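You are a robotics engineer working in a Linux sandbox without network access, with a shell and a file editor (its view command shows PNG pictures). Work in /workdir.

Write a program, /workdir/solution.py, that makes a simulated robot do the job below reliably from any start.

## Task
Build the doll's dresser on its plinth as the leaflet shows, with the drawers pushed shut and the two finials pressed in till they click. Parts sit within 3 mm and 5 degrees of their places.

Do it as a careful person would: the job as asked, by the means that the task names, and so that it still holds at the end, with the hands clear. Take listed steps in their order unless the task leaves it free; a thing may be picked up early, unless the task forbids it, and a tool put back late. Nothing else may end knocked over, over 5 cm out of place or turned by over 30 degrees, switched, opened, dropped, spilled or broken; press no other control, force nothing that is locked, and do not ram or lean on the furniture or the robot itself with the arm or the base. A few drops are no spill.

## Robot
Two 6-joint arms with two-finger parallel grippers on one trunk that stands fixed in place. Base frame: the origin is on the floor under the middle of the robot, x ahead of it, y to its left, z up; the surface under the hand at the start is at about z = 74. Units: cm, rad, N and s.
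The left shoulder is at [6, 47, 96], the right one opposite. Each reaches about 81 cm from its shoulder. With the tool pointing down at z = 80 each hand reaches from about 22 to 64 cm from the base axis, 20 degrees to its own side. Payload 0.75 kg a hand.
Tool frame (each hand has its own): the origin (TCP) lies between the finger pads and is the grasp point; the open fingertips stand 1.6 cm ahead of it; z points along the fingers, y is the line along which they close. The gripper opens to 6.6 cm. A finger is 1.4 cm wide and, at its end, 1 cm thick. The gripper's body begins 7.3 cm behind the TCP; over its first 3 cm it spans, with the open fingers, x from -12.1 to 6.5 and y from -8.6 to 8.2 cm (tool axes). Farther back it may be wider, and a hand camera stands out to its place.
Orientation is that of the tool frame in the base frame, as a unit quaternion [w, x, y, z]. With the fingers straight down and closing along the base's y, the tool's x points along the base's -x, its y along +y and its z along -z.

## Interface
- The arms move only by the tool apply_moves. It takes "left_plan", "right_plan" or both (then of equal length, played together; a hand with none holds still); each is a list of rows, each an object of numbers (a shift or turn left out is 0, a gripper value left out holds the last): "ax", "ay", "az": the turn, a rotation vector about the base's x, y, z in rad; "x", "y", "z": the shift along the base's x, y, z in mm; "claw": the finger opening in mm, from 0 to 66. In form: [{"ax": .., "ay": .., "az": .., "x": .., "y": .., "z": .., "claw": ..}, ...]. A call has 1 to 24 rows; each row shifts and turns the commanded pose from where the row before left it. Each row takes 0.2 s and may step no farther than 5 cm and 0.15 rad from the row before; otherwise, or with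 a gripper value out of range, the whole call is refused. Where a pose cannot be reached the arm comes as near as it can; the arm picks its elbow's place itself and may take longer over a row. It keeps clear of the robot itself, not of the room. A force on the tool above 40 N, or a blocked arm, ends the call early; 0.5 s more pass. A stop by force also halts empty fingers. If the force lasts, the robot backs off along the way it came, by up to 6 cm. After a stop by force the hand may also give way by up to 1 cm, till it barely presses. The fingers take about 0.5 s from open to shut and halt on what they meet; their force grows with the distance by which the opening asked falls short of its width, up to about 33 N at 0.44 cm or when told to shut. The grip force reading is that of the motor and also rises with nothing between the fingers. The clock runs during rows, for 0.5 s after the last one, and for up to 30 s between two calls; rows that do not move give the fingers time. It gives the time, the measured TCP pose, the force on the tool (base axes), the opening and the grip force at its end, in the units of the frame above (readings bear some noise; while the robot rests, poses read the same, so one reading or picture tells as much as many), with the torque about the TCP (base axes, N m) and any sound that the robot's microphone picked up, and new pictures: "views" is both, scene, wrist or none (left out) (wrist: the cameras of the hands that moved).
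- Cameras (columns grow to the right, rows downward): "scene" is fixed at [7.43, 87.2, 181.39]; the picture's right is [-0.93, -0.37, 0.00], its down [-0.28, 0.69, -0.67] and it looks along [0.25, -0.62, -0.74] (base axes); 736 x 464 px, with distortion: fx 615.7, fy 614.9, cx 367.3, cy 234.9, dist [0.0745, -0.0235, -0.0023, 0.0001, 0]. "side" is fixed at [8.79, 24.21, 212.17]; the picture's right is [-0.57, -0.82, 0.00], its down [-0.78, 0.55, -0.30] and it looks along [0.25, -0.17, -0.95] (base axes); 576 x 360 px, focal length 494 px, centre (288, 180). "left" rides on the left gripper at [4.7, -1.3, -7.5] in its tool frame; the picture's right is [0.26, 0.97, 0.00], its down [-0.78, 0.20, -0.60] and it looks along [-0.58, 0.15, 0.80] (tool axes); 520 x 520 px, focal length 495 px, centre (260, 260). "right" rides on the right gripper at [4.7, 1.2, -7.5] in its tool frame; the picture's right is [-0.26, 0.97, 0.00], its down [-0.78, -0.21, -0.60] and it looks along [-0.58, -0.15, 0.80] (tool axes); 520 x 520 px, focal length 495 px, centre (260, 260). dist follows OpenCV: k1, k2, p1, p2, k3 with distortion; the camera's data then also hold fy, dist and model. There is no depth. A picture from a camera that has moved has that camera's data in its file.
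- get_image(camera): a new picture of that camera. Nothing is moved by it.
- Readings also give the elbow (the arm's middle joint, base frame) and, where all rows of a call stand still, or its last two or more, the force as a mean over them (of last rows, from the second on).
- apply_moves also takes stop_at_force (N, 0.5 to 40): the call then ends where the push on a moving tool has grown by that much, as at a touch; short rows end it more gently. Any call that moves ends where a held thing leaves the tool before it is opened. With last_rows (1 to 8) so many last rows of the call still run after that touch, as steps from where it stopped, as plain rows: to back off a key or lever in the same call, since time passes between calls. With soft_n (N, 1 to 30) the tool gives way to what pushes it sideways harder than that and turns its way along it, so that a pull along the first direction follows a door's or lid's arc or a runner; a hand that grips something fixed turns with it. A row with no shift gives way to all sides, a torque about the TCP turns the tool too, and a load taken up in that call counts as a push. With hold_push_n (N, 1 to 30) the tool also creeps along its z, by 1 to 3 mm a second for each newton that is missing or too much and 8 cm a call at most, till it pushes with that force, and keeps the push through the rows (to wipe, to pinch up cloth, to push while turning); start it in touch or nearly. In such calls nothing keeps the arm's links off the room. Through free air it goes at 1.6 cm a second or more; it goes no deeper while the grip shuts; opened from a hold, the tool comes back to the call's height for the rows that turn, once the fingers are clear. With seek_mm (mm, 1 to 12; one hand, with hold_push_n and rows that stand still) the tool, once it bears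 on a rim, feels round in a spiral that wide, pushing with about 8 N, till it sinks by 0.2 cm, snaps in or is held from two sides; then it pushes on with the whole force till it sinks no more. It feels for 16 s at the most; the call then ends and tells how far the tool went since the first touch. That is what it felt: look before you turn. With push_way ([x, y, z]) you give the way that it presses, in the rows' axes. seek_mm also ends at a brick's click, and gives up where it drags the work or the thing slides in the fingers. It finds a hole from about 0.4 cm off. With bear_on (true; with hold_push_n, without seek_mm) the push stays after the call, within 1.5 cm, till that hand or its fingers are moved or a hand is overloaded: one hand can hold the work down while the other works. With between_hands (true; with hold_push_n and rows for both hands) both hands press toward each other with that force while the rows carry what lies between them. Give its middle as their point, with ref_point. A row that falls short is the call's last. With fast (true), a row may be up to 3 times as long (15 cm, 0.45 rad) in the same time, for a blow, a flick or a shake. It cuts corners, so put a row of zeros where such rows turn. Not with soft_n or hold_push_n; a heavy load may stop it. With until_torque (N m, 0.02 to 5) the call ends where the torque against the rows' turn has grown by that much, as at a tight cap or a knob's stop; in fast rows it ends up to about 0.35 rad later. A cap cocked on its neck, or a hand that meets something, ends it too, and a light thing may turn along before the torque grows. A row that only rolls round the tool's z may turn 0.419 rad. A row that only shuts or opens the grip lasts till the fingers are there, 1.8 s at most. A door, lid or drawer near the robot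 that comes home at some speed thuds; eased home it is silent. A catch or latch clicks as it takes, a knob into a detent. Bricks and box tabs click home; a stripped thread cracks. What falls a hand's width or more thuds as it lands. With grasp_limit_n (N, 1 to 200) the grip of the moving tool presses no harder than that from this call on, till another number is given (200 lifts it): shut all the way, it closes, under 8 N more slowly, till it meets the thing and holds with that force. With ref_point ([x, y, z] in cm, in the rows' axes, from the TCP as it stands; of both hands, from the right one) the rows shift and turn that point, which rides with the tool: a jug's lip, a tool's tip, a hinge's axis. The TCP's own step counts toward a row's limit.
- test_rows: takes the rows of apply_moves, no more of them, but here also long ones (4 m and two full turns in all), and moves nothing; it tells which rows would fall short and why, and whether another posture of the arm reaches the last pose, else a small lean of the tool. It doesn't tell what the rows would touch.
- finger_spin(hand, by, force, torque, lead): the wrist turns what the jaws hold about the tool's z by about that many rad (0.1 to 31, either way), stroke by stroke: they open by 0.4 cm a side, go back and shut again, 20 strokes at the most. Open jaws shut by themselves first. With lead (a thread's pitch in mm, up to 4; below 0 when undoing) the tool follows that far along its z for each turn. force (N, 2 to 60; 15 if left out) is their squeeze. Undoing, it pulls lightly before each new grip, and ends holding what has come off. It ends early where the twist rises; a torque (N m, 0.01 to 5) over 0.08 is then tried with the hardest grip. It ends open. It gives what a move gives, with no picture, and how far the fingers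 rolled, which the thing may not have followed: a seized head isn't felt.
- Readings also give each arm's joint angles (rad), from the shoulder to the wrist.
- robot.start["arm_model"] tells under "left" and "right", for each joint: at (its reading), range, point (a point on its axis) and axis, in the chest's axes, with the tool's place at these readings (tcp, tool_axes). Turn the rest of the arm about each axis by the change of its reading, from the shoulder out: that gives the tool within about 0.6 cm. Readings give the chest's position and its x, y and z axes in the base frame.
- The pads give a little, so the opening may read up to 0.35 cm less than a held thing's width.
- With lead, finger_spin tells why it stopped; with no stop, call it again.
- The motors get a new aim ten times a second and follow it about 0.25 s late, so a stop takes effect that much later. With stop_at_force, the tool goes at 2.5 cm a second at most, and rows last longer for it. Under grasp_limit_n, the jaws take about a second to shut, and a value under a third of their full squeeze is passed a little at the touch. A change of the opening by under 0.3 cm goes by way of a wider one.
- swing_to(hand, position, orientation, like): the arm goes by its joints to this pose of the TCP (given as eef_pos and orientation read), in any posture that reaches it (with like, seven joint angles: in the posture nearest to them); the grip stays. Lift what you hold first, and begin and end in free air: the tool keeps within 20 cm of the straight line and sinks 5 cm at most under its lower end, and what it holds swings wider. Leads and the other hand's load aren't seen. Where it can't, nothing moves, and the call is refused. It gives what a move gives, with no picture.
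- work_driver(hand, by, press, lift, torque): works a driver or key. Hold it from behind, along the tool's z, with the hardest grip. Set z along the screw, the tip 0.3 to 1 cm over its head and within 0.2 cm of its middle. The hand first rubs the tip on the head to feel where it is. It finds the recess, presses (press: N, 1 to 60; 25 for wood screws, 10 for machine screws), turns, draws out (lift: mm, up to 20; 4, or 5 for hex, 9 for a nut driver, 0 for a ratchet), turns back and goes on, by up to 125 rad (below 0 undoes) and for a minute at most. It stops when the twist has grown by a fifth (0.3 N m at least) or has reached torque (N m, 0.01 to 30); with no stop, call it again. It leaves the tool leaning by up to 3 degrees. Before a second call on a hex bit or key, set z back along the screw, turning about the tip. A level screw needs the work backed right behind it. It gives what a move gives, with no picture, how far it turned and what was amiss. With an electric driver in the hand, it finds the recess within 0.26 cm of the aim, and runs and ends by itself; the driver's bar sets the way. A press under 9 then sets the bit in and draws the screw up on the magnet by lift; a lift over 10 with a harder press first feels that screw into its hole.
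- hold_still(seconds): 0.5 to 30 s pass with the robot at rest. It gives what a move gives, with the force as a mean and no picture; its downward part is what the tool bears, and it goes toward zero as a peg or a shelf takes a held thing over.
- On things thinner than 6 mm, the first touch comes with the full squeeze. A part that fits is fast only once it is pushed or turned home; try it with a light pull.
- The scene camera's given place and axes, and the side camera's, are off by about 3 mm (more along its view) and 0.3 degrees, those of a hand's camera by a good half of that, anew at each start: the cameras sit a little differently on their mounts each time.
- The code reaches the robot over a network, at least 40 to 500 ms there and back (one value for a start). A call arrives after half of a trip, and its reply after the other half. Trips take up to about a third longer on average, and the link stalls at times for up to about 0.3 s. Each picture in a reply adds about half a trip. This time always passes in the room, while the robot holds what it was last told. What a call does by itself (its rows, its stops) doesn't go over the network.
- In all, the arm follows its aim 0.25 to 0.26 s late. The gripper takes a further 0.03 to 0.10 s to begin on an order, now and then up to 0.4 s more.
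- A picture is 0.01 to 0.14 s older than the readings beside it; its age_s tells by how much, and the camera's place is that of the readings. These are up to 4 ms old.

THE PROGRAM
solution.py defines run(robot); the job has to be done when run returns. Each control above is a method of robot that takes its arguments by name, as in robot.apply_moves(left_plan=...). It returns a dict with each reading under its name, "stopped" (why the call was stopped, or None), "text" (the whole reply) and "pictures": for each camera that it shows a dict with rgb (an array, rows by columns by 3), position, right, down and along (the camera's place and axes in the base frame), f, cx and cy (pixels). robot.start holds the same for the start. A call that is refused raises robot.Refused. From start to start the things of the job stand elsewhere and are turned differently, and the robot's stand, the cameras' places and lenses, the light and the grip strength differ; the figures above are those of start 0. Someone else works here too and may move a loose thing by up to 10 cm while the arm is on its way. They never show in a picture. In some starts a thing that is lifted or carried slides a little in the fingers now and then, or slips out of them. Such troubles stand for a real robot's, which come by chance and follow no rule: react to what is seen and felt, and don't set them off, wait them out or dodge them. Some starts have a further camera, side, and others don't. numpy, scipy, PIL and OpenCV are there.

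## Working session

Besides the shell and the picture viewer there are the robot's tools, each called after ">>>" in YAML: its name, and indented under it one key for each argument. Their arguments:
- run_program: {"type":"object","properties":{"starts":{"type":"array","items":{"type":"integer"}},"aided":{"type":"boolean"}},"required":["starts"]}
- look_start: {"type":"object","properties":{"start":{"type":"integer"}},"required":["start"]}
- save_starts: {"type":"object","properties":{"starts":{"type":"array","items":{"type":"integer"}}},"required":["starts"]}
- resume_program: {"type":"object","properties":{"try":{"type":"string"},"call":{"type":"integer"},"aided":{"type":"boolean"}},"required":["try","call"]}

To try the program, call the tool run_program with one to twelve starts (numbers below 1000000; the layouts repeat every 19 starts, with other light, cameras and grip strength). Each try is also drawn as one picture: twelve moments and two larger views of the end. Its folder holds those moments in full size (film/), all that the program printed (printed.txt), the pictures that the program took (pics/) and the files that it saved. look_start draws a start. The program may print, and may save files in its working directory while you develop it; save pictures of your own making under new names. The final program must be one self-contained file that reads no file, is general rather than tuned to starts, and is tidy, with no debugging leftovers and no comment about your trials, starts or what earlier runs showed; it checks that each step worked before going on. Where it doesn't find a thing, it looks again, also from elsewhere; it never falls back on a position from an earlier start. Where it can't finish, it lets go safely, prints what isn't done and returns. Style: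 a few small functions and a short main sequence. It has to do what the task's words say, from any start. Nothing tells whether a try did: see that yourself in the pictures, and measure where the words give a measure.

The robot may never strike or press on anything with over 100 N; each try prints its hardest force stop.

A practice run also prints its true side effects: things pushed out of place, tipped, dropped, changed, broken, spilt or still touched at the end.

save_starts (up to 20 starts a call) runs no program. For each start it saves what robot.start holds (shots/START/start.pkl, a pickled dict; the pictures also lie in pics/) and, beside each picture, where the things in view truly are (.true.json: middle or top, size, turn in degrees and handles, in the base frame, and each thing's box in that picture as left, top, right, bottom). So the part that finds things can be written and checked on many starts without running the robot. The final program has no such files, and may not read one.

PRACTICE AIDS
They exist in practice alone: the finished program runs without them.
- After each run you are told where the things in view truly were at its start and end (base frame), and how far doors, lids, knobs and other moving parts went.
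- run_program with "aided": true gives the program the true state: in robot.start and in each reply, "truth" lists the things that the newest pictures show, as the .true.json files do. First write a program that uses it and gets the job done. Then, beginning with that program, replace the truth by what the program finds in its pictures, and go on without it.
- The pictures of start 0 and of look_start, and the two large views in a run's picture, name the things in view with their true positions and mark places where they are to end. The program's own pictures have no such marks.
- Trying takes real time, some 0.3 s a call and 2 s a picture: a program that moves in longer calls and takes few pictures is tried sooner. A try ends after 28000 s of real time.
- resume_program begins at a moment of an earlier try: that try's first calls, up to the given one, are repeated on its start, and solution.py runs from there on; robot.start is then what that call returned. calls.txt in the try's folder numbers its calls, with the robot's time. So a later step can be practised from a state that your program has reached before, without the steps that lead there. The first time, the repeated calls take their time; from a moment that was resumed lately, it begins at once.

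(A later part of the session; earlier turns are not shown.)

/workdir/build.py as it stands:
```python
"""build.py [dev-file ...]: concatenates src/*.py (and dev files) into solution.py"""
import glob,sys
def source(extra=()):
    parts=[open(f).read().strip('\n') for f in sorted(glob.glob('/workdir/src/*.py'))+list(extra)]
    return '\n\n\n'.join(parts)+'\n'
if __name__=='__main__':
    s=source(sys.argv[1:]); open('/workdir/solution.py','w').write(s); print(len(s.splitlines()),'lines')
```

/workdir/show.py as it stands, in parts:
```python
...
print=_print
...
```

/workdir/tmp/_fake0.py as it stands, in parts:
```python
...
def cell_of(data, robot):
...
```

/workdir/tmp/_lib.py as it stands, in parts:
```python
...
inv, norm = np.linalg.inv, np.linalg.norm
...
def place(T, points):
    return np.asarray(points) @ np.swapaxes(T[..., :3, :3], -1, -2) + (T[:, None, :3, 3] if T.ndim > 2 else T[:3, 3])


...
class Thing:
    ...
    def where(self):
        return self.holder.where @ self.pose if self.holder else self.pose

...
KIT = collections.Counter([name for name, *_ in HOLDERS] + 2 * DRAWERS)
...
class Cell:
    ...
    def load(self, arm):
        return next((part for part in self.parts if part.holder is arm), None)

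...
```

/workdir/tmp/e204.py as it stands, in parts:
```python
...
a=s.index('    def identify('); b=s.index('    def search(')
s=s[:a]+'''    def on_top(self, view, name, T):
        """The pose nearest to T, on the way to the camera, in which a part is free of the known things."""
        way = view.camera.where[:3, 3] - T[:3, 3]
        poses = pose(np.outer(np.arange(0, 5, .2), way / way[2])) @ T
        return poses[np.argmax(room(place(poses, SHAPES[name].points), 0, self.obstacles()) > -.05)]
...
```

```bash
cd /workdir && cat src/h_plan.py src/d_arm.py
```

```text
# ---------------------------------------------------------------- choosing grips

def pinch(axis, width, xs, ys, zs, cost=0):
    """Places at which a part may be pinched along an axis, its width there, and what such a grip costs."""
    return [(axis, width, spot, cost) for spot in itertools.product(xs, ys, zs)]


def both(*values):
    return sorted({sign * value for value in values for sign in (1, -1)})


PINCHES = {
    "cupboard side": pinch(Y, .6, (-1.2, 0, 1.2), [0], both(1.2, 2.3)) + pinch(X, 4.5, [0], [0], both(1.5), 2)
    + pinch(X, 4.5, [0], both(.45), both(1.5), 4),
    "rack side": pinch(Y, .6, both(0, .3), [0], (-2.5, .15, 2.7)) + pinch(X, 2.4, [0], [0], (-2.5, .15, 2.8), 2)
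    + pinch(X, 2.4, [0], both(.45), (-2.5, .15, 2.8), 4),
    "drawer shelf": pinch(X, 4.5, [0], both(1.5, 1.8, 2.1, 4.4, 4.8), [0]) + pinch(X, 4.5, [0], both(3.1), [.45], 1.5),
    "worktop": pinch(X, 5.8, [0], both(0, 1.5, 4.7, 6), [0]) + pinch(X, 5.8, [0], both(0, 3, 4.5), [.3], .5)
    + pinch(X, 5.8, [0], both(0, 4.5), [-.3], 2),
    "cornice": pinch(X, 3.7, [0], both(0, 1.5, 4.7, 6), [0]) + pinch(X, 3.7, [0], both(0, 1.5, 3, 4.5, 6), [.3], .5)
    + pinch(X, 3.7, [0], both(0, 4.5), [-.3], 2),
    "plate shelf": pinch(X, 2.4, [0], both(0, 1.5, 4.8), [0]) + pinch(Z, .6, [-.9], both(0, 1.5, 3), [0], .3)
    + pinch(Z, .6, [-.5], both(0, 1.5, 3), [0]) + pinch(X, 2.4, [0], both(0, 4.8), [.45], 3),
    "back panel": pinch(X, .5, [0], both(0, 3.8), both(6.8)) + pinch(X, .5, [0], both(3.8), both(3)),
    **dict.fromkeys(DRAWERS, pinch(Y, 5.5, (-1.2, -.7, .6), [0], (-.3, .5)) + pinch(X, 4.5, [.65], both(1.9), (-.3, .5), .5)),
    "finial": pinch(Y, 1.4, [0], [0], [.05]) + pinch(Y, 1.4, [0], [0], [.3], 1) + pinch(Y, 1.4, [0], [0], [.55], 2),
}
PAD = np.array([0, 0, 1.])
BACK_OFF, PUT_DOWN_COST, HANDOVER_COST = 3.5, 3, 3

Grips = collections.namedtuple("Grips", "tool width cost")
Berth = collections.namedtuple("Berth", "pose way length")
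Leg = collections.namedtuple("Leg", "arm tool width")
Plan = collections.namedtuple("Plan", "cost part leg then")


def clear_of(width):
    return np.minimum(width + 1, OPEN)


def spins(name):
    """The turns about its own axis that leave a part looking the same."""
    return turn(Z, np.arange(0, 360, 20 if name == "finial" else 360))


def skew(name, tool):
    """The turn that would lay the fingers flat on a part, for poses of the tool in the part's frame."""
    return np.cross(tool[..., :3, 1], np.round(tool[..., :3, 1])) * (name != "finial")


@functools.cache
def grips_for(name, askew):
    """The tool's poses in the part's frame at which the fingers can pinch it, squarely or also askew."""
    found, leans = [], [(np.eye(3), 0)]
    if askew and name == "back panel":
        leans += [(rotation(axis, angle), 3) for axis in (Y, Z) for angle in (-.13, .13)]
    elif askew:
        leans += [(rotation(Z, angle), 2 + 10 * abs(angle)) for angle in both(.12, .24, .3, .35)]
    for axis, width, spot, cost in PINCHES[name]:
        for side, angle, (lean, more) in itertools.product((1, -1), np.radians(range(0, 360, 6)), leans):
            along = rotation(axis, angle) @ np.roll(axis, 1)
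            T = pose(spot, lean @ np.c_[np.cross(side * axis, along), side * axis, along]) @ shift(*-PAD)
            found.append((T, width, cost + more + .06 * norm(spot)))
    tool, width, cost = map(np.array, zip(*found))
    in_tool = place(inv(tool), SHAPES[name].points)
    depth = np.where(abs(in_tool[..., 0]) < 2, -in_tool[..., 2], 0).max(1).clip(0)
    return Grips(tool[depth < 4.5], width[depth < 4.5], (cost + .1 * depth)[depth < 4.5])


def grips_and_start(cell, part, berth, askew):
    """The grips on a part, and what each costs each arm to begin with; a held part has its present grip alone."""
    grips, turns = grips_for(part.name, askew), spins(part.name)
    grips = grips._replace(cost=grips.cost + cell.setbacks * dice.random(len(grips.cost)))
    if part.holder:
        grips = Grips(*[np.concatenate([column, [now]]) for column, now in zip(grips, (inv(part.pose), part.width, 0))])
    present = np.tile(np.arange(len(grips.tool)) == len(grips.tool) - 1, len(turns))
    grips = Grips((turns[:, None] @ grips.tool).reshape(-1, 4, 4), *np.tile(grips[1:], len(turns)))
    if part.holder:
        return grips, {arm: np.where(present & (arm is part.holder), 0, np.inf) for arm in cell.arms}
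    return grips, {arm: berth_costs(arm, part.name, berth, grips, cell.obstacles(but=part)) for arm in cell.arms}


def however_spun(part, costs):
    count = len(spins(part.name))
    return {arm: np.tile(cost.reshape(count, -1).min(0), count) for arm, cost in costs.items()}


def berth_costs(arm, name, berth, grips, things=None, among=True, opening=OPEN):
    """What each grip costs for taking a part from a berth or bringing it there; without things, by reach alone."""
    cost, tried = np.full(len(grips.tool), np.inf), np.flatnonzero(np.broadcast_to(among, len(grips.tool)))
    tried = tried[np.isfinite(strain(arm.solve(berth.pose @ grips.tool[tried])))]
    at, width = berth.pose @ grips.tool[tried], grips.width[tried]
    visits = [(at @ shift(z=-BACK_OFF), np.maximum(opening, clear_of(width))), (at @ shift(z=-1.5), clear_of(width)), (at, clear_of(width))]
    visits += [(shift(*-berth.way * berth.length * share) @ at, width) for share in (.3, .6, 1)]
    q = arm.solve(np.array([T for T, _ in visits]))
    looking_up = np.maximum((at @ arm.camera.pose)[:, 2, 2] + .4, 0)
    cost[tried] = strain(q).max(0) + looking_up + arm.dislike(at) + np.where(np.ptp(np.nan_to_num(q), axis=0).max(1) < 1.5, 0, np.inf)
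    for k in (2, 0, 5, 1, 3, 4) if things else ():
        left = np.isfinite(cost[tried])
        gaps = room_for_arm(arm, q[k, left], visits[k][1][left], things + [Thing(name, berth.pose)] * (k < 3))
        cost[tried[left]] += tightness(gaps, -.2, .6) / 2 + 2 * (gaps < .03)
    return cost


def free_spots(cell, part, liking):
    """The three spots of the mat with most room and liking."""
    spots = np.array([(x, y, 1) for x in range(-17, 6) for y in range(-30, 31)], float)
    holders = SHAPES["mat"].boxes[1:]
    space = norm(np.maximum(abs(spots[:, None] - holders.mean(2)) - np.ptp(holders, axis=2) / 2, 0), axis=2).min(1)
    merit = np.minimum(space, room(spots[:, None], 0, cell.obstacles(but=part)[2:], 7)) + liking(spots)
    for _ in range(3):
        spot = spots[merit.argmax()]
        merit[norm(spots - spot, axis=1) < 6] = -np.inf
        yield spot[:2]


def free_berths(cell, part, spots):
    """The poses in which the part could be laid down at these spots."""
    things = cell.obstacles(but=part)
    for spot, rest in itertools.product(spots, resting_poses(part.shape, 30)):
        points = np.maximum(place(shift(*spot) @ rest, part.shape.points), (-np.inf, -np.inf, .6))[None]
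        if on_mat(points, -.5) and room(points, 0, things[:2]) > .5 and room(points, 0, things[2:]) > 1.4:
            yield Berth(shift(*spot) @ rest, -Z, 3.5)


def handover_costs(giver, taker, grips, given, taken):
    """What it costs for the two hands to hold the part at once, for each pair of grips."""
    balls = [hand_balls(arm, grips.tool[which], clear_of(grips.width[which])) for arm, which in ((giver, given), (taker, taken))]
    facing = grips.tool[given, :3, 2] @ grips.tool[taken, :3, 2].T
    return HANDOVER_COST + tightness(ball_gaps(*balls), 1.2, 3.5) + np.where(facing < .5, abs(facing + .2), np.inf)


def one_more_leg(cell, part, grips, to_go, so_far, berths):
    """The cost to the goal of each arm and grip, if the part is regripped once more, and how that is done."""
    costs = {arm: np.full(len(grips.tool), np.inf) for arm in cell.arms}
    how = {arm: np.full(len(grips.tool), None) for arm in cell.arms}

    def offer(arm, cost, ways):
        for index in np.flatnonzero(cost + grips.cost < costs[arm]):
            costs[arm][index], how[arm][index] = cost[index] + grips.cost[index], ways(index)

    for giver in cell.arms:
        taker, given = giver.other, np.flatnonzero(np.isfinite(so_far[giver]))
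        taken = np.argsort(to_go[taker])[:min(400, np.isfinite(to_go[taker]).sum())]
        if len(given) and len(taken) and part.name != "finial":
            pairs = np.full((len(grips.tool), len(taken)), np.inf)
            for some in np.array_split(given, len(given) // 100 + 1):
                pairs[some] = handover_costs(giver, taker, grips, some, taken) + to_go[taker][taken]
            best = taken[pairs.argmin(1)]
            offer(giver, pairs.min(1), lambda index: Leg(taker, grips.tool[best[index]], grips.width[best[index]]))

    def by_way_of(berth, things):
        downward = (berth.pose @ grips.tool)[:, 2, 2] < -.3
        onward = min((berth_costs(arm, part.name, berth, grips, things, downward & np.isfinite(to_go[arm])) + to_go[arm]).min()
                     for arm in cell.arms)
        return {arm: PUT_DOWN_COST + onward + berth_costs(
            arm, part.name, berth, grips, things, downward & np.isfinite(so_far[arm] + onward)) for arm in cell.arms}

    hopes = [min((cost + so_far[arm]).min() for arm, cost in by_way_of(berth, None).items()) for berth in berths]
    for k in np.argsort(hopes)[:min(12, np.isfinite(hopes).sum())]:
        for arm, cost in by_way_of(berths[k], cell.obstacles(but=part)).items():
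            offer(arm, cost, lambda index: berths[k])
    return costs, how


def way_up(part):
    return Berth(part.where, -Z, max(2.2, 3.5 - place(part.where, part.shape.starts)[:, 2].min()))


def way_out(part, step):
    """The berth in which a part lies: it comes out of the dresser as it went in, and else upward."""
    offset = part.where[:3, 3] - step.goal[:3, 3]
    if norm(np.cross(offset, step.way)) < .8 and -offset @ step.way < step.gates[0]:
        return Berth(part.where, step.way, step.gates[0] + 1 + offset @ step.way)
    return way_up(part)


def plan(cell, part, step, askew=False):
    """The cheapest way of a part to its goal: the grip to begin with, and what to do with it:
    a Leg to hand it over to, a Berth to lay it in, or None to fit it in."""
    grips, so_far = grips_and_start(cell, part, way_out(part, step), askew)
    goal = Berth(shift(*-step.way * step.short) @ step.goal, step.way, step.gates[0] + 1.2 - step.short)
    off_line = norm(np.cross(place(grips.tool, PAD[None])[:, 0], step.way), axis=1)
    on_edges = (norm(skew(part.name, grips.tool), axis=1) > .06) & (grips.width > 2)
    unsteady = grips.cost + .2 * off_line + 8 * on_edges
    to_go = {arm: unsteady + berth_costs(arm, part.name, goal, grips, cell.obstacles(but=part), opening=0)
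             + 2 * strain(arm.solve(shift(*-goal.way * goal.length) @ goal.pose @ grips.tool)) for arm in cell.arms}
    how, options = {arm: np.full(len(grips.tool), None) for arm in cell.arms}, []
    for legs in (1, 2, 3):
        for arm, cost in (to_go if part.holder else however_spun(part, to_go)).items():
            k = (so_far[arm] + cost).argmin()
            options.append(Plan(so_far[arm][k] + cost[k], part, Leg(arm, grips.tool[k], grips.width[k]), how[arm][k]))
        best = min(options, key=lambda option: option.cost)
        if best.cost < 3.5 * legs + 1 or legs == 3:
            return best
        if legs == 1:
            later = however_spun(part, to_go)
            spots = free_spots(cell, part, lambda at: -.15 * np.max([norm(at - arm.base[:3, 3], axis=1) for arm in cell.arms], 0))
            berths = list(free_berths(cell, part, spots))
        else:
            anyhow = {arm: np.zeros(len(grips.tool)) for arm in cell.arms}
            later = however_spun(part, one_more_leg(cell, part, grips, later, anyhow, berths)[0])
        to_go, how = one_more_leg(cell, part, grips, later, however_spun(part, so_far), berths)


def plan_aside(cell, part):
    """The cheapest way to be rid of a part: laid down, upright if it can be, away from here and from the
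    dresser's front, or else let go as it hangs from the fingers, just over the mat."""
    grips, so_far = grips_and_start(cell, part, way_up(part), False)
    spots = [*free_spots(cell, part, lambda at: np.minimum(abs(at[:, 1]), norm(at - part.where[:3, 3], axis=1)).clip(0, 16) / 2)]
    choices = [(4 * (berth.pose[2, 2] < .9), berth) for berth in free_berths(cell, part, spots)]
    for spot, yaw in itertools.product(spots, range(0, 360, 30)) if part.holder else ():
        axes = (turn(Z, yaw) @ turn(Y, 180) @ part.pose)[:3, :3]
        T = pose((*spot, .6 - (part.shape.starts @ axes[2]).min()), axes)
        choices.append((32 - 20 * min(room(place(T, part.shape.points)[None], 0, cell.obstacles(but=part))[0], .6), Berth(T, -Z, 3.5)))
    options = [Plan(np.inf, part, None, None)]
    for (more, berth), arm in itertools.product(choices, cell.arms):
        cost = more + so_far[arm] + grips.cost + berth_costs(
            arm, part.name, berth, grips, cell.obstacles(but=part), np.isfinite(so_far[arm]))
        options.append(Plan(cost.min(), part, Leg(arm, grips.tool[cost.argmin()], grips.width[cost.argmin()]), berth))
    return min(options, key=lambda option: option.cost)


def in_the_way(cell, parts, step):
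    """A loose thing on the mat without which one of these parts could be brought to its goal."""
    known = cell.parts
    lying = [thing for thing in known if thing.lying and thing not in parts]
    for thing in sorted(lying, key=lambda thing: norm(thing.where[:2, 3] - (-8, 0))):
        cell.parts = [part for part in known if part is not thing]
        cost = min(plan(cell, part, step).cost for part in parts)
        cell.parts = known
        if np.isfinite(cost):
            return thing

# ---------------------------------------------------------------- arms

UPPER_ARM, FOREARM, HAND = np.array([5.955, 0, 30]), 30, 19.98
JOINT_RANGE = np.array([(-2.9, -1.7, .45, -2.9, .25, -2.9), (2.9, 1.22, 2.75, 2.9, 1.95, 2.9)])
JOINT_STOPS = np.array([(-3, -1.725, .2, -3, .15, -3), (3, 1.245, 2.85, 3, 2.05, 3)])
STIFFNESS = np.array([5000, 26500, 22000, 1000, 4300, 900])
SAG_BY_LEVER = np.array([0, 1.85, 1.5, 9, 5.5, 0]) * 1e-4
FRICTION = np.array([5.3, 3.3, 4, 1.3, 1.2, 3.6]) * 1e-3
DRIFT = spread(.004, .006, .006, .012, .012, .012, .1, .1, .1)
OPEN, EMPTY = 6.6, .15


class Arm:
    """error: what to add to the six joint readings and to the shoulder's place to get the true ones.
    order: the joint angles last asked for, from which the soft joints rest off by sag, friction and trim.
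    trim: what is learnt from the misses, in a lasting part and one for the present posture.
    snags: the tool's poses at which the hand has met something unforeseen."""

    def __init__(self, robot, name, kit):
        start, self.robot, self.name, self.kit = robot.start, robot, name, kit
        self.sign = -1 if name == "left" else 1
        self.base = inv(kit) @ shift(*start["chest position"]) @ shift(6, -47 * self.sign)
        self.error = self.home = np.zeros(9)
        self.doubt = spread(.015, .015, .02, .05, .05, .05, .6, .6, .6)
        self.other, self.order, self.trim, self.snags, self.clicked = None, None, np.zeros((2, 6)), [], False
        self.read(start)
        mount = inv(kit @ self.where) @ camera_pose(start["pictures"][name])
        self.camera = Thing("camera", mount, spread(.15, .15, .2, .003, .003, .003), self)

    def read(self, reply):
        """Takes in the coarse joint readings, refined by the finer one of the tool's place."""
        coarse = np.delete(reply[self.name + "_joint angles"], 2)
        axes, places, T = self.chain(coarse)
        off = place(inv(self.kit), reply[self.name + "_eef_pos"]) + self.error[6:] - T[:3, 3]
        self.reading = coarse + np.linalg.pinv(np.cross(axes, T[:3, 3] - places).T) @ off
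        self.opening = reply[self.name + "_opening"]
        self.where = self.tool(self.angles)

    @property
    def calibrated(self):
        return self.camera.pose is not self.camera.home

    @property
    def angles(self):
        return self.reading + self.error[:6]

    def chain(self, q):
        """The axes and places of the six joints at the angles q, and the tool's pose."""
        R, at = self.base[:3, :3], self.base[:3, 3] + self.error[6:] + np.zeros(np.shape(q)[:-1] + (3,))
        axes, places = [], []
        links = (0 * Z, UPPER_ARM, FOREARM * Z, 0 * Z, 0 * Z, HAND * Z)
        for j, (axis, link) in enumerate(zip((self.sign * Z, Y, Y, self.sign * Z, Y, self.sign * Z), links)):
            R = R @ rotation(axis, q[..., j])
            axes.append(R @ axis)
            places.append(at)
            at = at + R @ link
        return np.stack(axes, -2), np.stack(places, -2), pose(at, R)

    def tool(self, q):
        return self.chain(q)[2]

    def solve(self, T):
        """The joint angles that bring the tool to T; not numbers where there are none."""
        T = inv(shift(*self.error[6:]) @ self.base) @ T
        x, y, z = np.moveaxis(T[..., :3, 3] - HAND * T[..., :3, 2], -1, 0)
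        upper, kink = norm(UPPER_ARM), np.arctan2(UPPER_ARM[0], UPPER_ARM[2])
        bend = np.arccos(np.clip((x * x + y * y + z * z - upper ** 2 - FOREARM ** 2) / (2 * upper * FOREARM), -1, 1))
        waist = np.arctan2(y, x)
        lean = np.arctan2(np.hypot(x, y), z) - np.arctan2(FOREARM * np.sin(bend), upper + FOREARM * np.cos(bend))
        W = rotation(Y, -lean - bend) @ rotation(Z, -waist) @ T[..., :3, :3]
        q = np.stack([self.sign * waist, lean - kink, bend + kink, self.sign * np.arctan2(W[..., 1, 2], W[..., 0, 2]),
                      np.arccos(np.clip(W[..., 2, 2], -1, 1)), self.sign * np.arctan2(W[..., 2, 1], -W[..., 2, 0])], -1)
        return np.where(((q > JOINT_STOPS[0]) & (q < JOINT_STOPS[1])).all(-1, keepdims=True), q, np.nan)

    def twists(self):
        """How the tool shifts and turns with each of the nine errors."""
        axes, places, T = self.chain(self.angles)
        return np.c_[np.c_[np.cross(axes, T[:3, 3] - places), axes].T, np.eye(6, 3)]

    def from_home(self):
        return self.error - self.home

    def nudge(self, step):
        self.error = self.error + step
        self.where = self.tool(self.angles)

    def parts(self):
        """What the cameras may see of this hand."""
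        fingers = [Thing((name, side), shift(y=side * self.opening / 2), holder=self)
                   for name in ("fingertip", "finger") for side in (-1, 1)]
        return fingers + [Thing("hand", np.eye(4), holder=self)]

    def sag(self, q):
        """How far the arm's weight turns each joint from its order."""
        axes, places, T = self.chain(q)
        hand = T[..., None, :3, :] @ (-.8, 0, -10, 1) - places
        forearm, upper_arm = [(places[..., [j], :] - places) * (np.arange(6) < j)[:, None] for j in (3, 2)]
        return SAG_BY_LEVER * (np.cross(1.1 * hand + forearm + upper_arm, -Z) * axes).sum(-1)

    def at_ease(self):
        """The order under which the joints stay where they are and push nowhere."""
        return self.reading - self.sag(self.angles) - self.trim.sum(0)

    def get_in_step(self):
        """Makes the standing order known again, as it is not at the start or after a stop."""
        if self.order is None:
            order = self.at_ease()
            T = self.kit @ shift(*-self.error[6:]) @ self.tool(order)
            try:
                self.read(self.robot.swing_to(
                    hand=self.name, position=T[:3, 3].tolist(), like=np.insert(order, 2, 0).tolist(),
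                    orientation=np.roll(Rotation.from_matrix(T[:3, :3]).as_quat(), 1).tolist()))
                self.order = order
            except self.robot.Refused:
                self.order = self.reading

    def rows(self, orders):
        """The rows of apply_moves that lead from the standing order through these."""
        poses, rows = self.kit @ self.tool(np.vstack([self.order, orders])), []
        for A, B in zip(poses, poses[1:]):
            step = step_to(A, B)
            count = int(max(norm(step[:3]) / 4.9, norm(step[3:]) / .145)) + 1
            row = step * (10, 10, 10, 1, 1, 1) / count
            rows += [dict(zip(("x", "y", "z", "ax", "ay", "az"), row.tolist()))] * count
        return rows

    def snag(self, what):
        self.order, self.trim = None, self.trim * [[1], [0]]
        self.snags.append(self.where)
        return Mishap(f"the {self.name} arm {what}")

    def dislike(self, T):
        """What tool poses cost for being like those at which the hand has snagged."""
        return sum(3 * np.exp(-np.square((T - snag)[:, :3] / (.35, .35, .35, 6)).sum((1, 2))) for snag in self.snags)

    def send(self, orders, opening=None, wait=1, **options):
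        """Fingers that are to close do so at once, fingers that are to open only at the end."""
        self.get_in_step()
        rows = self.rows(orders) + [{"x": 0}] * wait
        if opening is not None:
            first = 0 if opening < self.opening else len(rows) - wait - 1
            rows[first:] = [dict(row, claw=10 * opening) for row in rows[first:]]
        for part in np.array_split(rows, (len(rows) + 23) // 24):
            before, self.order = self.reading, None
            reply = self.robot.apply_moves(**{self.name + "_plan": list(part)}, **options)
            self.read(reply)
            self.other.read(reply)
            self.clicked |= bool(re.search("heard.*(snap|click)", reply["text"]))
            self.doubt = self.doubt + DRIFT * norm((self.reading - before) * (1, 1, 1, .5, .5, .5))
            if reply["stopped"] or "out of reach" in reply["text"]:
                raise self.snag(f"stopped: {reply['stopped'] or 'out of reach'}")
        self.order = orders[-1]

    def follow(self, path, force=None, opening=None):
        """Moves through true joint angles, a row each, leading each joint by its friction.
        With a force, it ends pushing so; without, it is in free air and learns its trim."""
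        path, rows = np.vstack([self.angles, path]), np.arange(len(path))
        heading = np.clip((path[np.minimum(rows + 3, len(rows))] - path[np.maximum(rows - 4, 0)]) / .002, -1, 1)
        sag = self.sag(path[1:])
        self.trim[1] *= np.exp(-norm(path[-1] - path[0]) / .4)
        orders = path[1:] - self.error[:6] - sag - self.trim.sum(0) + (FRICTION + .4 * abs(sag)) * heading
        if force is not None:
            orders += (rows[:, None] + 1) / len(rows) * (force @ self.twists()[:3, :6]) / STIFFNESS
        self.send(orders, opening)
        if norm(step_to(self.where, self.tool(path[-1]))[:3]) > 1.5:
            raise self.snag("was held up")
        if force is None:
            miss = np.clip(self.angles - path[-1], -.012, .012)
            self.trim = self.trim + [.1 * miss * (abs(heading[-1]) == 1), .4 * miss]

    def line(self, pace, T, *onward):
        """The joint path of a straight move to T, in rows of about pace, and of a row to each onward pose."""
        step = step_to(self.where, T)
        count = int(max(norm(step[:3]), 12 * norm(step[3:])) / pace) + 2
        path = self.solve(np.array([moved(self.where, step * share) for share in eased(count)] + [*onward]))
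        path = np.vstack([path[:-1][np.isfinite(path[:-1, 0])], path[-1]])
        if not (abs(np.diff(np.vstack([self.angles, path]), axis=0)) < .5).all():
            raise Mishap(f"the {self.name} arm cannot go straight there")
        return path

    def go(self, T, opening=None):
        self.follow(self.line(.7, T), opening=opening)

    def slide(self, T, force=0 * Z):
        """Moves slowly and straight while in touch with something."""
        self.follow(self.line(.3, T), force)

    def weave(self, T):
        """Slides along x to T, swaying sideways and up and down, so that edges that bear on each other slip past."""
        step, phases = step_to(self.where, T), np.linspace(0, 2 * np.pi, 46)
        poses = [shift(0, .21 * np.sin(2 * a), .19 * np.sin(4.5 * a)) @ moved(self.where, step * min(a / 2.5, 1)) for a in phases]
        self.follow(self.line(.3, *poses), 0 * Z)

    def run_up(self, T, way, within, opening=None, length=.65):
        """Comes to T along way, and again till the readings show the tool on that line."""
        for attempt in range(5):
            self.follow(self.line(.5, *[shift(*-way * length * k) @ T for k in (1, .7, .4, .15, 0)]), opening=opening)
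            miss, opening = step_to(self.where, T), None
            if norm(miss[:3]) > (.65 if attempt else 1):
                raise self.snag("does not get there")
            if norm(np.r_[np.cross(miss[:3], way), 4 * miss[3:]]) < within * (1 + attempt / 5):
                return

    def grip(self, opening, **options):
        self.send([self.at_ease()], opening, wait=4, **options)


def eased(count):
    share = np.arange(1, count + 1) / count
    return share - np.sin(2 * np.pi * share) / (2 * np.pi) * .5
```

```bash
cd /workdir && cat show.py && cat dev/log.py && cat dev/drop.py && cat tmp/t86.py && cat tmp/ml.py
```

```text
"""show.py RUN n1 n2 ... : overlays of looks (after fit); -b before; -r raw"""
from lib import *
import glob
exec(open('/workdir/dev/log.py').read().split('_look, _photo')[0])
print=_print
def rundir(r): return sorted(glob.glob(f'/workdir/runs/{r}*'))[0]
def getlook(run,n,key='after'):
    d=pickle.load(open(f'{rundir(run)}/look{n:03d}.pkl','rb')); c=cell_of(d[key],None)
    arms=[a for name in d['arms'] for a in c.arms if a.name==name]
    views=[View(dict(rgb=cv2.imdecode(j,1),f=f,cx=260,cy=260),a.camera) for j,f,a in zip(d['jpg'],d['f'],arms)]
    c.views=views
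    return c,views
def getstate(run,i): return cell_of(pickle.load(open(f'{rundir(run)}/state{i:02d}.pkl','rb'))['state'],None)
if __name__=='__main__':
    a=sys.argv[2:]; ns=[int(x) for x in a if x[0]!='-']; ims=[];lab=[]; k=2 if '-2' in a else 1
    for n in ns:
        c,views=getlook(sys.argv[1],n,'before' if '-b' in a else 'after')
        for v in views:
            ims.append(np.rot90(up(v.rgb,k),2) if '-r' in a else overlay(v,c.scenery(),k)); lab.append(f'{n}{v.camera.holder.name[0]}')
    sheet('a',ims,min(len(ims),3 if k==1 else 2),lab)
import pickle, time, traceback, zlib, base64
np.set_printoptions(linewidth=220, suppress=True, precision=2)
DEV = dict(calls=0, looks=0, t=0, moves=[], truth=[])


class Spy:
    def __init__(self, robot):
        self.r, self.start, self.Refused = robot, robot.start, robot.Refused

    def __getattr__(self, name):
        if name.startswith('__') or name == 'r': raise AttributeError(name)
        def call(**k):
            reply = getattr(self.r, name)(**k)
            DEV['calls'] += 1
            DEV['t'] = reply.get('t', DEV['t'])
            if reply.get('truth'): DEV['truth'] = reply['truth']
            DEV['reply'] = reply
            if True:
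                extra = [l for l in reply['text'].splitlines() if (name != 'get_image' or 'heard' in l) and not l.startswith(('left_', 'right_', 'chest', 't:', 'stops so far')) and 'joints allow' not in l]
                if extra or reply['stopped']: say('   !!', name, reply['stopped'], extra, {k: v for k, v in reply.items() if 'force' in k or 'sound' in k} if reply['stopped'] else '')
            return reply
        return call


LOG = []


def say(*a):
    line = ' '.join(map(str, (f"[{DEV['calls']} {DEV['t']:.0f}s]", *a)))
    LOG.append(line)
    with open('log.txt', 'a') as f: f.write(line + '\n')


_print = print
def print(*a, **k):
    say('PRINT', *a)
    DEV.setdefault('printed', []).append(' '.join(map(str, a)))


def fmt(v):
    v = np.asarray(v)
    return ' '.join(f'{x * 10:+.1f}' for x in v[:3]) + ('|' + ' '.join(f'{np.degrees(x):+.1f}' for x in v[3:]) if len(v) > 3 else '')


def state_of(cell):
    robot = cell.robot
    cell.robot = None
    for a in cell.arms: a.robot = None
    ids = {id(b): i for i, b in enumerate(cell.arms)}
    def thing(t): return {k: (ids[id(v)] if k == 'holder' and v is not None else v) for k, v in t.__dict__.items()}
    out = {k: ([thing(t) for t in v] if k in ('parts', 'fixtures', 'keep_off') else v) for k, v in cell.__dict__.items() if k not in ('arms', 'views')}
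    out['arms'] = [{k: (thing(v) if k == 'camera' else v) for k, v in a.__dict__.items() if k != 'other'} for a in cell.arms]
    out = pickle.dumps(out)
    cell.robot = robot
    for a in cell.arms: a.robot = robot
    return out


def cell_of(data, robot):
    d = pickle.loads(data)
    cell = Cell.__new__(Cell)
    arms = [Arm.__new__(Arm) for _ in range(2)]
    def thing(k):
        t = Thing(k['name'], k['pose']); t.__dict__.update(k)
        if t.holder is not None: t.holder = arms[t.holder]
        for D in (ON_MAT, IN_PLACE, WOBBLY, IN_HOLDER, LET_GO, GRIPPED, ASKEW, ASTRAY):
            if t.doubt is not None and np.array_equal(D, t.doubt): t.doubt = D
        return t
    for a, k in zip(arms, d['arms']):
        a.snags = []; a.__dict__.update(k); a.camera = thing(k['camera']); a.robot = robot
    cell.__dict__.update({k: ([thing(t) for t in v] if k in ('parts', 'fixtures', 'keep_off') else v) for k, v in d.items()})
    arms[0].other, arms[1].other = arms[::-1]
    cell.arms, cell.robot, cell.setbacks, cell.views = arms, robot, d.get('setbacks', 0), []
    return cell


def true_pose(cell, part):
    names = {'worktop': 'dresser worktop', 'red drawer': 'red doll drawer', 'blue drawer': 'blue doll drawer'}
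    c = [t for t in DEV['truth'] if t['name'] == names.get(part.name, part.name)]
    if not c: return ''
    kit = cell.arms[0].kit[:3, 3]
    o = np.array([54 + 5 * round((kit[0] - 54) / 5), 7.5 + 5 * round((kit[1] - 7.5) / 5), 76.5])
    t = min(c, key=lambda t: norm(np.array(t['centre']) - o - part.where[:3, 3]))
    return f" true-est {fmt(np.array(t['centre']) - o - part.where[:3, 3])} yaw {t['yaw'] + 90:.0f} tilt {t['tilt']}"


_look, _photo, _send, _follow = Cell.look, Cell.photo, Arm.send, Arm.follow


def look(cell, *arms):
    before, tools, poses = state_of(cell), [a.where for a in arms], {id(p): p.pose for p in cell.parts}
    t0 = time.process_time()
    _look(cell, *arms)
    views = cell.views
    DEV['looks'] += 1
    pickle.dump(dict(truth=DEV['truth'], calls=DEV['calls'], before=before, after=state_of(cell), arms=[a.name for a in arms], f=[v.f for v in views],
                     jpg=[cv2.imencode('.jpg', v.rgb, [cv2.IMWRITE_JPEG_QUALITY, 95, cv2.IMWRITE_JPEG_SAMPLING_FACTOR, cv2.IMWRITE_JPEG_SAMPLING_FACTOR_444])[1] for v in views]), open(f"look{DEV['looks']:03d}.pkl", 'wb'))
    everything = cell.parts + cell.fixtures
    say(f" look{DEV['looks']}", *[f'{a.name[0]} {fmt(step_to(T, a.where))}' for a, T in zip(arms, tools)],
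        f"all {sum(p.edges_found for p in everything):.0f}/{sum(p.edges_in_view for p in everything):.0f}",
        *[f'MISSED {p.name} {p.edges_found:.0f}/{p.edges_in_view:.0f}' for p in cell.parts if p.missed])
    p = DEV.get('part')
    if p in cell.parts:
        step = DEV.get('step')
        togo = f" togo {still_to_go(cell, p, step):.2f} off {fmt(step_to(step.goal, p.where))}" if step and mates(cell, step) and norm(p.where[:3, 3] - step.goal[:3, 3]) < step.gates[0] + 2 else f" at {p.where[:3, 3]} {np.degrees(step_to(np.eye(4), p.where)[3:]).round(1)}"
        say(f"     {p.name} {p.edges_found:.0f}/{p.edges_in_view:.0f}{togo} changed {fmt(step_to(poses[id(p)], p.pose))}" + true_pose(cell, p))
        for m in cell.parts:
            if m.goal is not None and norm(m.from_home() * (1, 1, 1, 6, 6, 6)) > .17: say(f"        mate {m.name} {m.goal[:3, 3]} {m.edges_found:.0f}/{m.edges_in_view:.0f} off {fmt(m.from_home())}" + true_pose(cell, m))
    DEV['moves'].append(('look', [(a.name, a.reading, a.error, a.doubt) for a in arms]))


def follow(arm, path, force=None, opening=None, **k):
    start, trim = arm.angles, arm.trim
    _follow(arm, path, force, opening, **k)
    reply = DEV['reply']
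    DEV['moves'].append(('move', arm.name, start, np.array(path), arm.order, arm.reading, arm.error, force, trim, DEV.get('phase'), reply[arm.name + '_ft_force']))
    if DEV.get('loud', 1) and DEV.get('phase') != 'travel':
        say(f"       {arm.name[0]} move {fmt(step_to(arm.tool(start), arm.tool(path[-1]))[:3])} miss {fmt(step_to(arm.tool(path[-1]), arm.where))} F {reply[arm.name + '_ft_force']} open {arm.opening}/{reply[arm.name + '_grip_force']}", '' if force is None or not force.any() else f'push {norm(force)}')
    return reply


Cell.look, Arm.follow = look, follow


def traced(name, show=lambda *a, **k: ''):
    inner = globals()[name]
    def outer(*a, **k):
        phase, DEV['phase'] = DEV.get('phase'), name
        for x in a:
            if isinstance(x, Thing): DEV['part'] = x
        if show: say(name, show(*a, **k))
        try:
            return inner(*a, **k)
        except Mishap as e:
            say('   MISHAP in', name, e)
            raise
        finally:
            DEV['phase'] = phase
    globals()[name] = outer


def leg_text(leg):
    return f"{leg.arm.name} w{leg.width} at {place(leg.tool, PAD).round(1)} z{leg.tool[:3, 2].round(2)} cam{leg.tool[:3, 0].round(1)}"


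traced('travel', None)
traced('take', lambda c, p, l, *_: f'{p.name} at {p.where[:3, 3]} {leg_text(l)}')
traced('fit_in', lambda c, p, s: f'{p.name} to {s.goal[:3, 3]}')
traced('hand_over')
traced('lay_down', lambda c, p, b, **k: f'{b.pose[:3, 3]} {b.pose[:3, :3].round(1).tolist()}')
traced('let_go')
traced('pass_gate', lambda c, p, s, g: f'{g}')
traced('put_aside')
traced('look_down_on', lambda c, x, y: f'{x} {y}')
traced('press', lambda c, p, s, f: f'{p.name} {f}')
traced('seat')
traced('recover')
traced('inspect')
traced('view_closely')
traced('examine', lambda c, p: f'{p.name} {p.where[:3, 3]}')
traced('study_hold')
traced('stand_clear')
_advance, _refind, _search = advance, refind, Cell.search


def advance(cell):
    step = cell.open_steps[0]
    index = [s is step for s in STEPS].index(True)
    if index != DEV.get('index'):
        pickle.dump(dict(state=state_of(cell), calls=DEV['calls'], index=index), open(f'state{index:02d}.pkl', 'wb'))
        say(f'=== STEP {index} {step.name}')
    DEV['step'], DEV['index'] = step, index
    try:
        return _advance(cell)
    finally:
        pickle.dump(DEV['moves'], open('moves.pkl', 'wb'))


def refind(cell, part, guesses, **k):
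    before = part.pose, part.edges_found, part.edges_in_view
    seen = _refind(cell, part, guesses, **k)
    if part.pose is not before[0]: say(f'     REFOUND {part.name} {before[1]:.0f}/{before[2]:.0f} -> {part.edges_found:.0f}/{part.edges_in_view:.0f} by {fmt(step_to(before[0], part.pose))}' + true_pose(cell, part))
    return seen


def search(cell, view):
    lost, old = cell.lost, list(cell.parts)
    _search(cell, view)
    if lost: say('     search', lost, '->', [f'{p.name} {p.where[:3, 3]} {np.degrees(step_to(np.eye(4), p.where)[3:]).round()}{true_pose(cell, p)}' for p in cell.parts if p not in old])


Cell.search = search
_run = run


def run(robot):
    t0 = time.time()
    try:
        globals().get('dev_run', _run)(Spy(robot))
    except Exception:
        print(traceback.format_exc()[-900:])
    pickle.dump(DEV['moves'], open('moves.pkl', 'wb'))
    say('real', round(time.time() - t0), 'cpu', round(time.process_time()))
    _print(LOG[-1], 'step', DEV.get('index'), '|', ' | '.join(DEV.get('printed', []))[-500:])
ATTEMPTS = 5
CAP = 1500
_pick_up, _follow3, _advance3 = pick_up, Arm.follow, advance
ALL = list(STEPS)


def number(step):
    return [s is step for s in ALL].index(True)


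def pick_up(cell, part, leg, berth):
    k = number(DEV['step'])
    if k in DEV['drops'] and part.name == DEV['step'].name:
        DEV['drop'] = part, part.where[:3, 3], DEV['luck'].uniform(1.5, 3) if part.name == 'back panel' else DEV['luck'].uniform(2, 7), k
    return _pick_up(cell, part, leg, berth)


def follow(arm, path, force=None, opening=None):
    if DEV.get('drop') and DEV['drop'][0].holder is arm:
        part, start, far, k = DEV['drop']
        gone = norm((arm.tool(np.array(path)) @ part.pose)[:, :3, 3] - start, axis=1) > far
        if gone.any():
            DEV['drop'] = None
            DEV['drops'].remove(k)
            _follow3(arm, path[:gone.argmax() + 1], force, opening)
            say('DROP', part.name, part.where[:3, 3] - start)
            arm.send([arm.at_ease()], min(part.width + 1.6, OPEN), wait=4)
            arm.grip(0)
            raise arm.snag('stopped: injected drop')
    return _follow3(arm, path, force, opening)


Arm.follow = follow


def advance(cell):
    if DEV['t'] > CAP: raise SystemError('time cap')
    return _advance3(cell)


def dev_run(robot):
    DEV['luck'] = luck = np.random.default_rng(int(abs(sum(robot.start['left_joint angles']) * 1e3 + sum(robot.start['right_eef_pos']) * 1e4)))
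    kinds = [(range(6), range(6)), ((0, 2, 4, 10, 11, 12, 13, 14), (10, 11, 12, 13, 14)), ((0, 2, 4, 10, 11, 14, 15, 16), (4, 14, 15, 16)),
             ((0, 1, 2, 3, 6, 7, 8, 9), (3, 6, 7, 8, 9))]
    steps, drops = kinds[KIND if 'KIND' in globals() else luck.choice(4, p=(.32, .28, .25, .15))]
    STEPS[:], DEV['drops'] = [ALL[k] for k in steps], list(drops)
    say('DROPS', DEV['drops'])
    cell = set_up(robot)
    while cell.open_steps:
        build(cell)
        if cell.open_steps:
            print('SKIP', cell.open_steps[0].name)
            stand_clear(cell)
            step = cell.open_steps[0]
            STEPS[:], cell.setbacks = [s for s in STEPS if s is not step], 0
            for name in cell.lost: KIT[name] = sum(p.name == name for p in cell.parts)
    print('end')
"""t86.py RUN:look:name ... : search for a lost part in logged pictures"""
import sys,time; sys.path.insert(0,'/workdir')
from show import *
ims=[];lab=[]
for a in sys.argv[1:]:
    run,n,name=a.split(':'); name=name.replace('_',' ')
    c,views=getlook(run,int(n)); DEV['truth']=pickle.load(open(f'{rundir(run)}/look{int(n):03d}.pkl','rb'))['truth']
    c.parts=[p for p in c.parts if not (p.name==name and p.lying)]
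    old=list(c.parts); t=time.time()
    for v in views: c.search(v)
    new=[p for p in c.parts if p not in old]
    print(a,c.lost,f'{time.time()-t:.1f}s',[f"{p.name} {'astray' if p.doubt is ASTRAY else 'mat'} {p.edges_found:.0f}/{p.edges_in_view:.0f} {p.where[:3,3]} {np.degrees(step_to(np.eye(4), p.where)[3:]).round()}{true_pose(c,p)}" for p in new])
    for v in views: ims.append(overlay(v,c.scenery(),1)); lab.append(a[-20:])
sheet('a',ims,min(3,len(ims)),lab)
"""ml.py [-r|-2|-b] run:look[l|r] ..."""
import sys,re; sys.path.insert(0,'/workdir')
from show import *
ims=[];lab=[]; k=2 if '-2' in sys.argv else 1
for a in [x for x in sys.argv[1:] if x[0]!='-']:
    run,n=a.split(':'); which=n.lstrip('0123456789'); n=int(n.rstrip('lr'))
    c,views=getlook(run,n,'before' if '-b' in sys.argv or '-s' in sys.argv else 'after')
    if '-s' in sys.argv: c.study(views)
    for v in views:
        if which and v.camera.holder.name[0]!=which: continue
        ims.append(np.rot90(up(v.rgb,k),2) if '-r' in sys.argv else overlay(v,c.scenery(),k)); lab.append(f'{run[-2:]}:{n}{v.camera.holder.name[0]}')
sheet('a',ims,min(len(ims),3 if k==1 else 2),lab)
```

```bash
cd /workdir && cat lib.py | head -60 && cat > tmp/t91.py <<'EOF'
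"""list two-view looks with truth parts that lie outside holders/dresser"""
import sys,time,os; sys.path.insert(0,'/workdir')
from show import *
NAMES={'dresser worktop':'worktop','red doll drawer':'red drawer','blue doll drawer':'blue drawer'}
def orphans(c,truth):
    kit = c.arms[0].kit[:3, 3]
    o = np.array([54 + 5 * round((kit[0] - 54) / 5), 7.5 + 5 * round((kit[1] - 7.5) / 5), 76.5])
    out=[]
    for t in truth:
        name=NAMES.get(t['name'],t['name'])
        if name not in KIT or 'centre' not in t: continue
        at=np.array(t['centre'])-o
        firm=[p for p in c.parts if p.name==name and not p.lying]
        if any(norm(p.where[:3,3]-at)<1.3 for p in firm): continue
        if 'drawer' in name and 'shelf' not in name and t['tilt']<5: continue
        out.append((name,at,t['yaw'],t['tilt']))
    return out
if __name__=='__main__':
  cases=[]
  for r in sorted(glob.glob('runs/023_*')):
    run=os.path.basename(r); last=None
    for f in sorted(glob.glob(r+'/look*.pkl')):
        d=pickle.load(open(f,'rb'))
        if len(d['arms'])<2: continue
        n=int(f[-7:-4]); c=cell_of(d['after'],None)
        for name,at,yaw,tilt in orphans(c,d['truth']):
            arms=[a for a in c.arms]
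            px=[place(inv(a.camera.where),at) for a in arms]
            inview=[ (abs(p[:2]/p[2])<.45).all() and 0<p[2]<45 for p in px]
            if all(inview) and not c.held:
                known=[p for p in c.parts if p.name==name and p.lying and norm(p.where[:3,3]-at)<.7]
                print(run,n,name,at.round(1),yaw,tilt,'known' if known else '')
                cases.append((run,n,name,at,yaw,tilt,bool(known)))
  pickle.dump(cases,open('tmp/cases.pkl','wb'))
EOF
python3 build.py >/dev/null; python3 tmp/t91.py | awk '{print}' | head -150
```

```text
import build as _b
open('/workdir/tmp/_lib.py','w').write(_b.source())
exec(compile(_b.source(),'/workdir/tmp/_lib.py','exec'))
from tools import load,truth,save,sheet,hcat,up
import pickle,time,sys
np.set_printoptions(linewidth=200,suppress=True,precision=2)
OFF={0:(0,0),8:(0,0),11:(0,0),1:(-5,0),3:(0,5),15:(0,5),17:(0,5),4:(-5,10),6:(5,10),7:(0,-5),16:(0,-5),18:(5,0)}
def origin(s):
    o=OFF.get(s%19,(-5,-5)); return np.array([54+o[0],7.5+o[1],76.5])
class Fake:
    class Refused(Exception): pass
    def __init__(s,start): s.start=start
def overlay(view,things,k=2,rot=True):
    e=visible_edges(view,things); t,w=match(view,things,e,3); at=view.project(edge_points(things,e))
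    im=cv2.resize(view.rgb,None,fx=k,fy=k,interpolation=cv2.INTER_CUBIC)
    for u,o,w in zip(at,norm(t-at,axis=1),w):
        cv2.circle(im,tuple(np.round(((u+.5)*k-.5)*8).astype(int).tolist()),8 if k>1 else 5,(0,255,255) if o<1 and w>.05 else (255,0,255),-1,cv2.LINE_AA,3)
    h=cv2.resize(draw(view,things).hidden.astype(np.uint8),None,fx=k,fy=k,interpolation=cv2.INTER_NEAREST)
    cv2.drawContours(im,cv2.findContours(h,cv2.RETR_LIST,cv2.CHAIN_APPROX_NONE)[0],-1,(255,128,0),1)
    return np.rot90(im,2) if rot else im
023_start76 26 drawer shelf [ -0.5 -17.1   0.9] -88.0 14 known
023_start76 50 blue drawer [-6.3 -3.1  2.5] -91.0 49 
023_start76 69 blue drawer [-6.3 -3.1  2.5] -91.0 49 
023_start76 82 blue drawer [-6.3 -3.1  2.5] -91.0 49 
023_start76 95 blue drawer [-5.3 -3.2  2. ] -90.0 23 
023_start76 96 blue drawer [-5.3 -3.2  2. ] -90.0 23 
023_start76 98 blue drawer [-5.3 -3.2  2. ] -90.0 23 
023_start76 100 blue drawer [-5.3 -3.2  2. ] -90.0 23 known
023_start76 105 blue drawer [-5.3 -3.2  2. ] -90.0 23 known
023_start76 109 blue drawer [-5.3 -3.2  2. ] -90.0 23 known
023_start77 24 rack side [-12.6  24.8   4.9] -90.0 0 
023_start77 91 rack side [ -1.3 -10.2   4.9] -89.0 0 
023_start78 16 worktop [  5.9 -16.8   1.3] -90.0 0 known
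023_start78 27 rack side [ 0.6 -1.4  9.7] -1.0 90 
023_start78 28 rack side [ 0.6 -1.4  9.7] -1.0 90 
023_start78 50 rack side [ 0.6 -1.4  9.7] -1.0 90 known
023_start78 78 rack side [ 0.8 -1.1  9.7] -1.0 90 
023_start78 107 rack side [ 0.8 -1.1  9.7] -1.0 90 
023_start78 115 cornice [-11.4 -16.    1.1] -88.0 5 known
023_start78 121 rack side [ 0.8 -1.   9.7] -11.0 90 
023_start78 123 rack side [ 0.8 -1.   9.7] -11.0 90 
023_start78 123 cornice [ 0.9  0.5 17. ] -90.0 9 
023_start78 127 rack side [ 0.8 -1.   9.7] -11.0 90 
023_start78 127 cornice [ 0.9  0.5 17. ] -90.0 9 
023_start78 129 rack side [ 0.8 -1.   9.7] -11.0 90 known
023_start78 129 cornice [ 0.9  0.5 17. ] -90.0 9 
023_start78 136 rack side [ 0.8 -1.   9.7] -11.0 90 known
023_start78 144 rack side [ 0.8 -1.   9.7] -11.0 90 known
023_start78 144 cornice [ 0.9  0.5 17. ] -90.0 9 known
023_start78 150 rack side [ 0.8 -1.   9.7] 8.0 90 known
023_start78 151 rack side [ 0.8 -1.   9.7] 8.0 90 known
023_start79 20 drawer shelf [ -7.5 -13.5   1.4] -79.0 32 
023_start79 21 drawer shelf [ -7.5 -13.5   1.4] -79.0 32 
023_start79 22 drawer shelf [ -7.5 -13.5   1.4] -79.0 32 
023_start79 27 drawer shelf [ -7.5 -13.5   1.4] -79.0 32 
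023_start79 30 drawer shelf [ -7.5 -13.5   1.4] -79.0 32 
023_start79 31 drawer shelf [ -7.5 -13.5   1.4] -79.0 32 
023_start79 32 drawer shelf [ -7.5 -13.5   1.4] -79.0 32 
023_start79 35 drawer shelf [ -7.5 -13.5   1.4] -79.0 32 known
023_start79 62 blue drawer [ -8.6 -28.2   2.4] -84.0 21 known
023_start79 69 blue drawer [-6.2 -3.2  2.2] -89.0 40 
023_start79 70 blue drawer [-6.2 -3.2  2.2] -89.0 40 
023_start79 88 drawer shelf [ -7.5 -13.4   1.4] -80.0 31 known
023_start79 88 blue drawer [-6.2 -3.2  2.2] -89.0 38 known
023_start80 15 worktop [  5.8 -18.3   1.3] -90.0 0 known
023_start80 35 cornice [-14.6 -13.8   0.5] -88.0 0 known
023_start81 19 cupboard side [-16.3  19.8   4.4] -89.0 39 
023_start81 26 cupboard side [-16.3  19.8   4.4] -89.0 39 
023_start81 119 cupboard side [-4.5 -5.1  2.5] 159.0 90 known
023_start81 139 cupboard side [-4.5 -5.1  2.5] 159.0 90 known
023_start83 21 drawer shelf [ -4.1 -17.    1.1] -90.0 0 known
023_start83 25 drawer shelf [-14.6  -1.9   0.3] -92.0 0 known
023_start83 38 cupboard side [3.3 1.6 1.8] -164.0 111 known
023_start83 38 cupboard side [-1.4 -1.3  1.7] -82.0 90 
023_start83 41 drawer shelf [-3.8 22.9  3.4] -90.0 0 
023_start83 43 drawer shelf [-3.8 22.9  3.4] -90.0 0 known
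023_start83 49 cupboard side [3.3 1.6 1.8] -164.0 111 known
023_start83 49 cupboard side [-1.4 -1.3  1.7] -82.0 90 
023_start83 55 cupboard side [3.3 1.6 1.8] -164.0 111 known
023_start83 55 cupboard side [-1.4 -1.3  1.7] -82.0 90 
023_start83 63 cupboard side [3.3 1.6 1.8] -164.0 111 known
023_start83 63 cupboard side [-1.4 -1.3  1.7] -82.0 90 
023_start83 68 cupboard side [3.3 1.6 1.8] -164.0 111 known
023_start83 68 cupboard side [-1.4 -1.3  1.7] -82.0 90 
023_start83 70 cupboard side [3.3 1.6 1.8] -164.0 111 known
023_start83 70 cupboard side [-1.4 -1.3  1.7] -82.0 90 
023_start83 72 cupboard side [3.3 1.6 1.8] -164.0 111 known
023_start83 72 cupboard side [-1.4 -1.3  1.7] -82.0 90 known
023_start83 80 cupboard side [3.2 1.4 1.6] 180.0 107 known
023_start83 85 cupboard side [3.2 1.4 1.6] -180.0 106 
023_start83 87 cupboard side [3.2 1.4 1.6] -180.0 106 
023_start83 88 cupboard side [3.2 1.4 1.6] -180.0 106 
023_start83 93 cupboard side [3.2 1.4 1.6] -180.0 106 
023_start83 95 cupboard side [3.2 1.4 1.6] -180.0 106 known
023_start83 100 cupboard side [3.2 1.4 1.6] -180.0 106 known
023_start83 108 cupboard side [3.2 1.4 1.6] -180.0 106 
023_start83 110 cupboard side [3.2 1.4 1.6] -180.0 106 
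023_start83 115 cupboard side [3.2 1.4 1.6] -180.0 106 
023_start84 12 cupboard side [-16.3  11.8   4.6] -90.0 9 known
023_start84 41 cupboard side [-15.8  10.9   1.3] 90.0 103 known
023_start84 50 cupboard side [-18.5   7.8   0.9] 58.0 95 known
023_start84 62 drawer shelf [ -3.5 -18.1   1.1] -89.0 0 known
023_start84 76 worktop [  5.1 -18.4   1.3] -89.0 0 known
023_start85 172 plate shelf [-19.7 -14.2   0.7] -91.0 22 known
023_start86 28 rack side [-1.3  0.   9.7] 172.0 90 known
023_start86 32 rack side [-1.3  0.   9.7] 171.0 90 known
023_start86 35 rack side [-7.2 -3.3  0.3] 138.0 90 known
023_start86 59 plate shelf [-17.6 -17.8   1.1] -90.0 0 known
023_start86 63 plate shelf [-14.  -16.4   0.3] -91.0 180 known
023_start86 67 plate shelf [-14.  -16.4   0.3] -91.0 180 known
023_start86 67 cornice [-10.9 -18.1   1.3] -89.0 0 known
023_start91 13 cupboard side [-12.6   9.    4.4] -88.0 0 
023_start91 16 cupboard side [-12.6   9.    4.4] -88.0 0 
023_start91 28 cupboard side [-12.6   9.    4.4] -88.0 0 
023_start91 46 cupboard side [-12.7   4.    0.3] -179.0 90 known
023_start91 84 cupboard side [-6.8 19.5  2.2] -85.0 90 
023_start94 16 worktop [  4.3 -18.3   1.3] -97.0 0 known
023_start94 35 cornice [-10.5 -17.3   1.3] -89.0 0 known
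023_start94 50 finial [ -3.7 -26.6   0.7] -85.0 90 known
023_start94 68 finial [ -3.4 -26.6   0.7] -86.0 90 known
```

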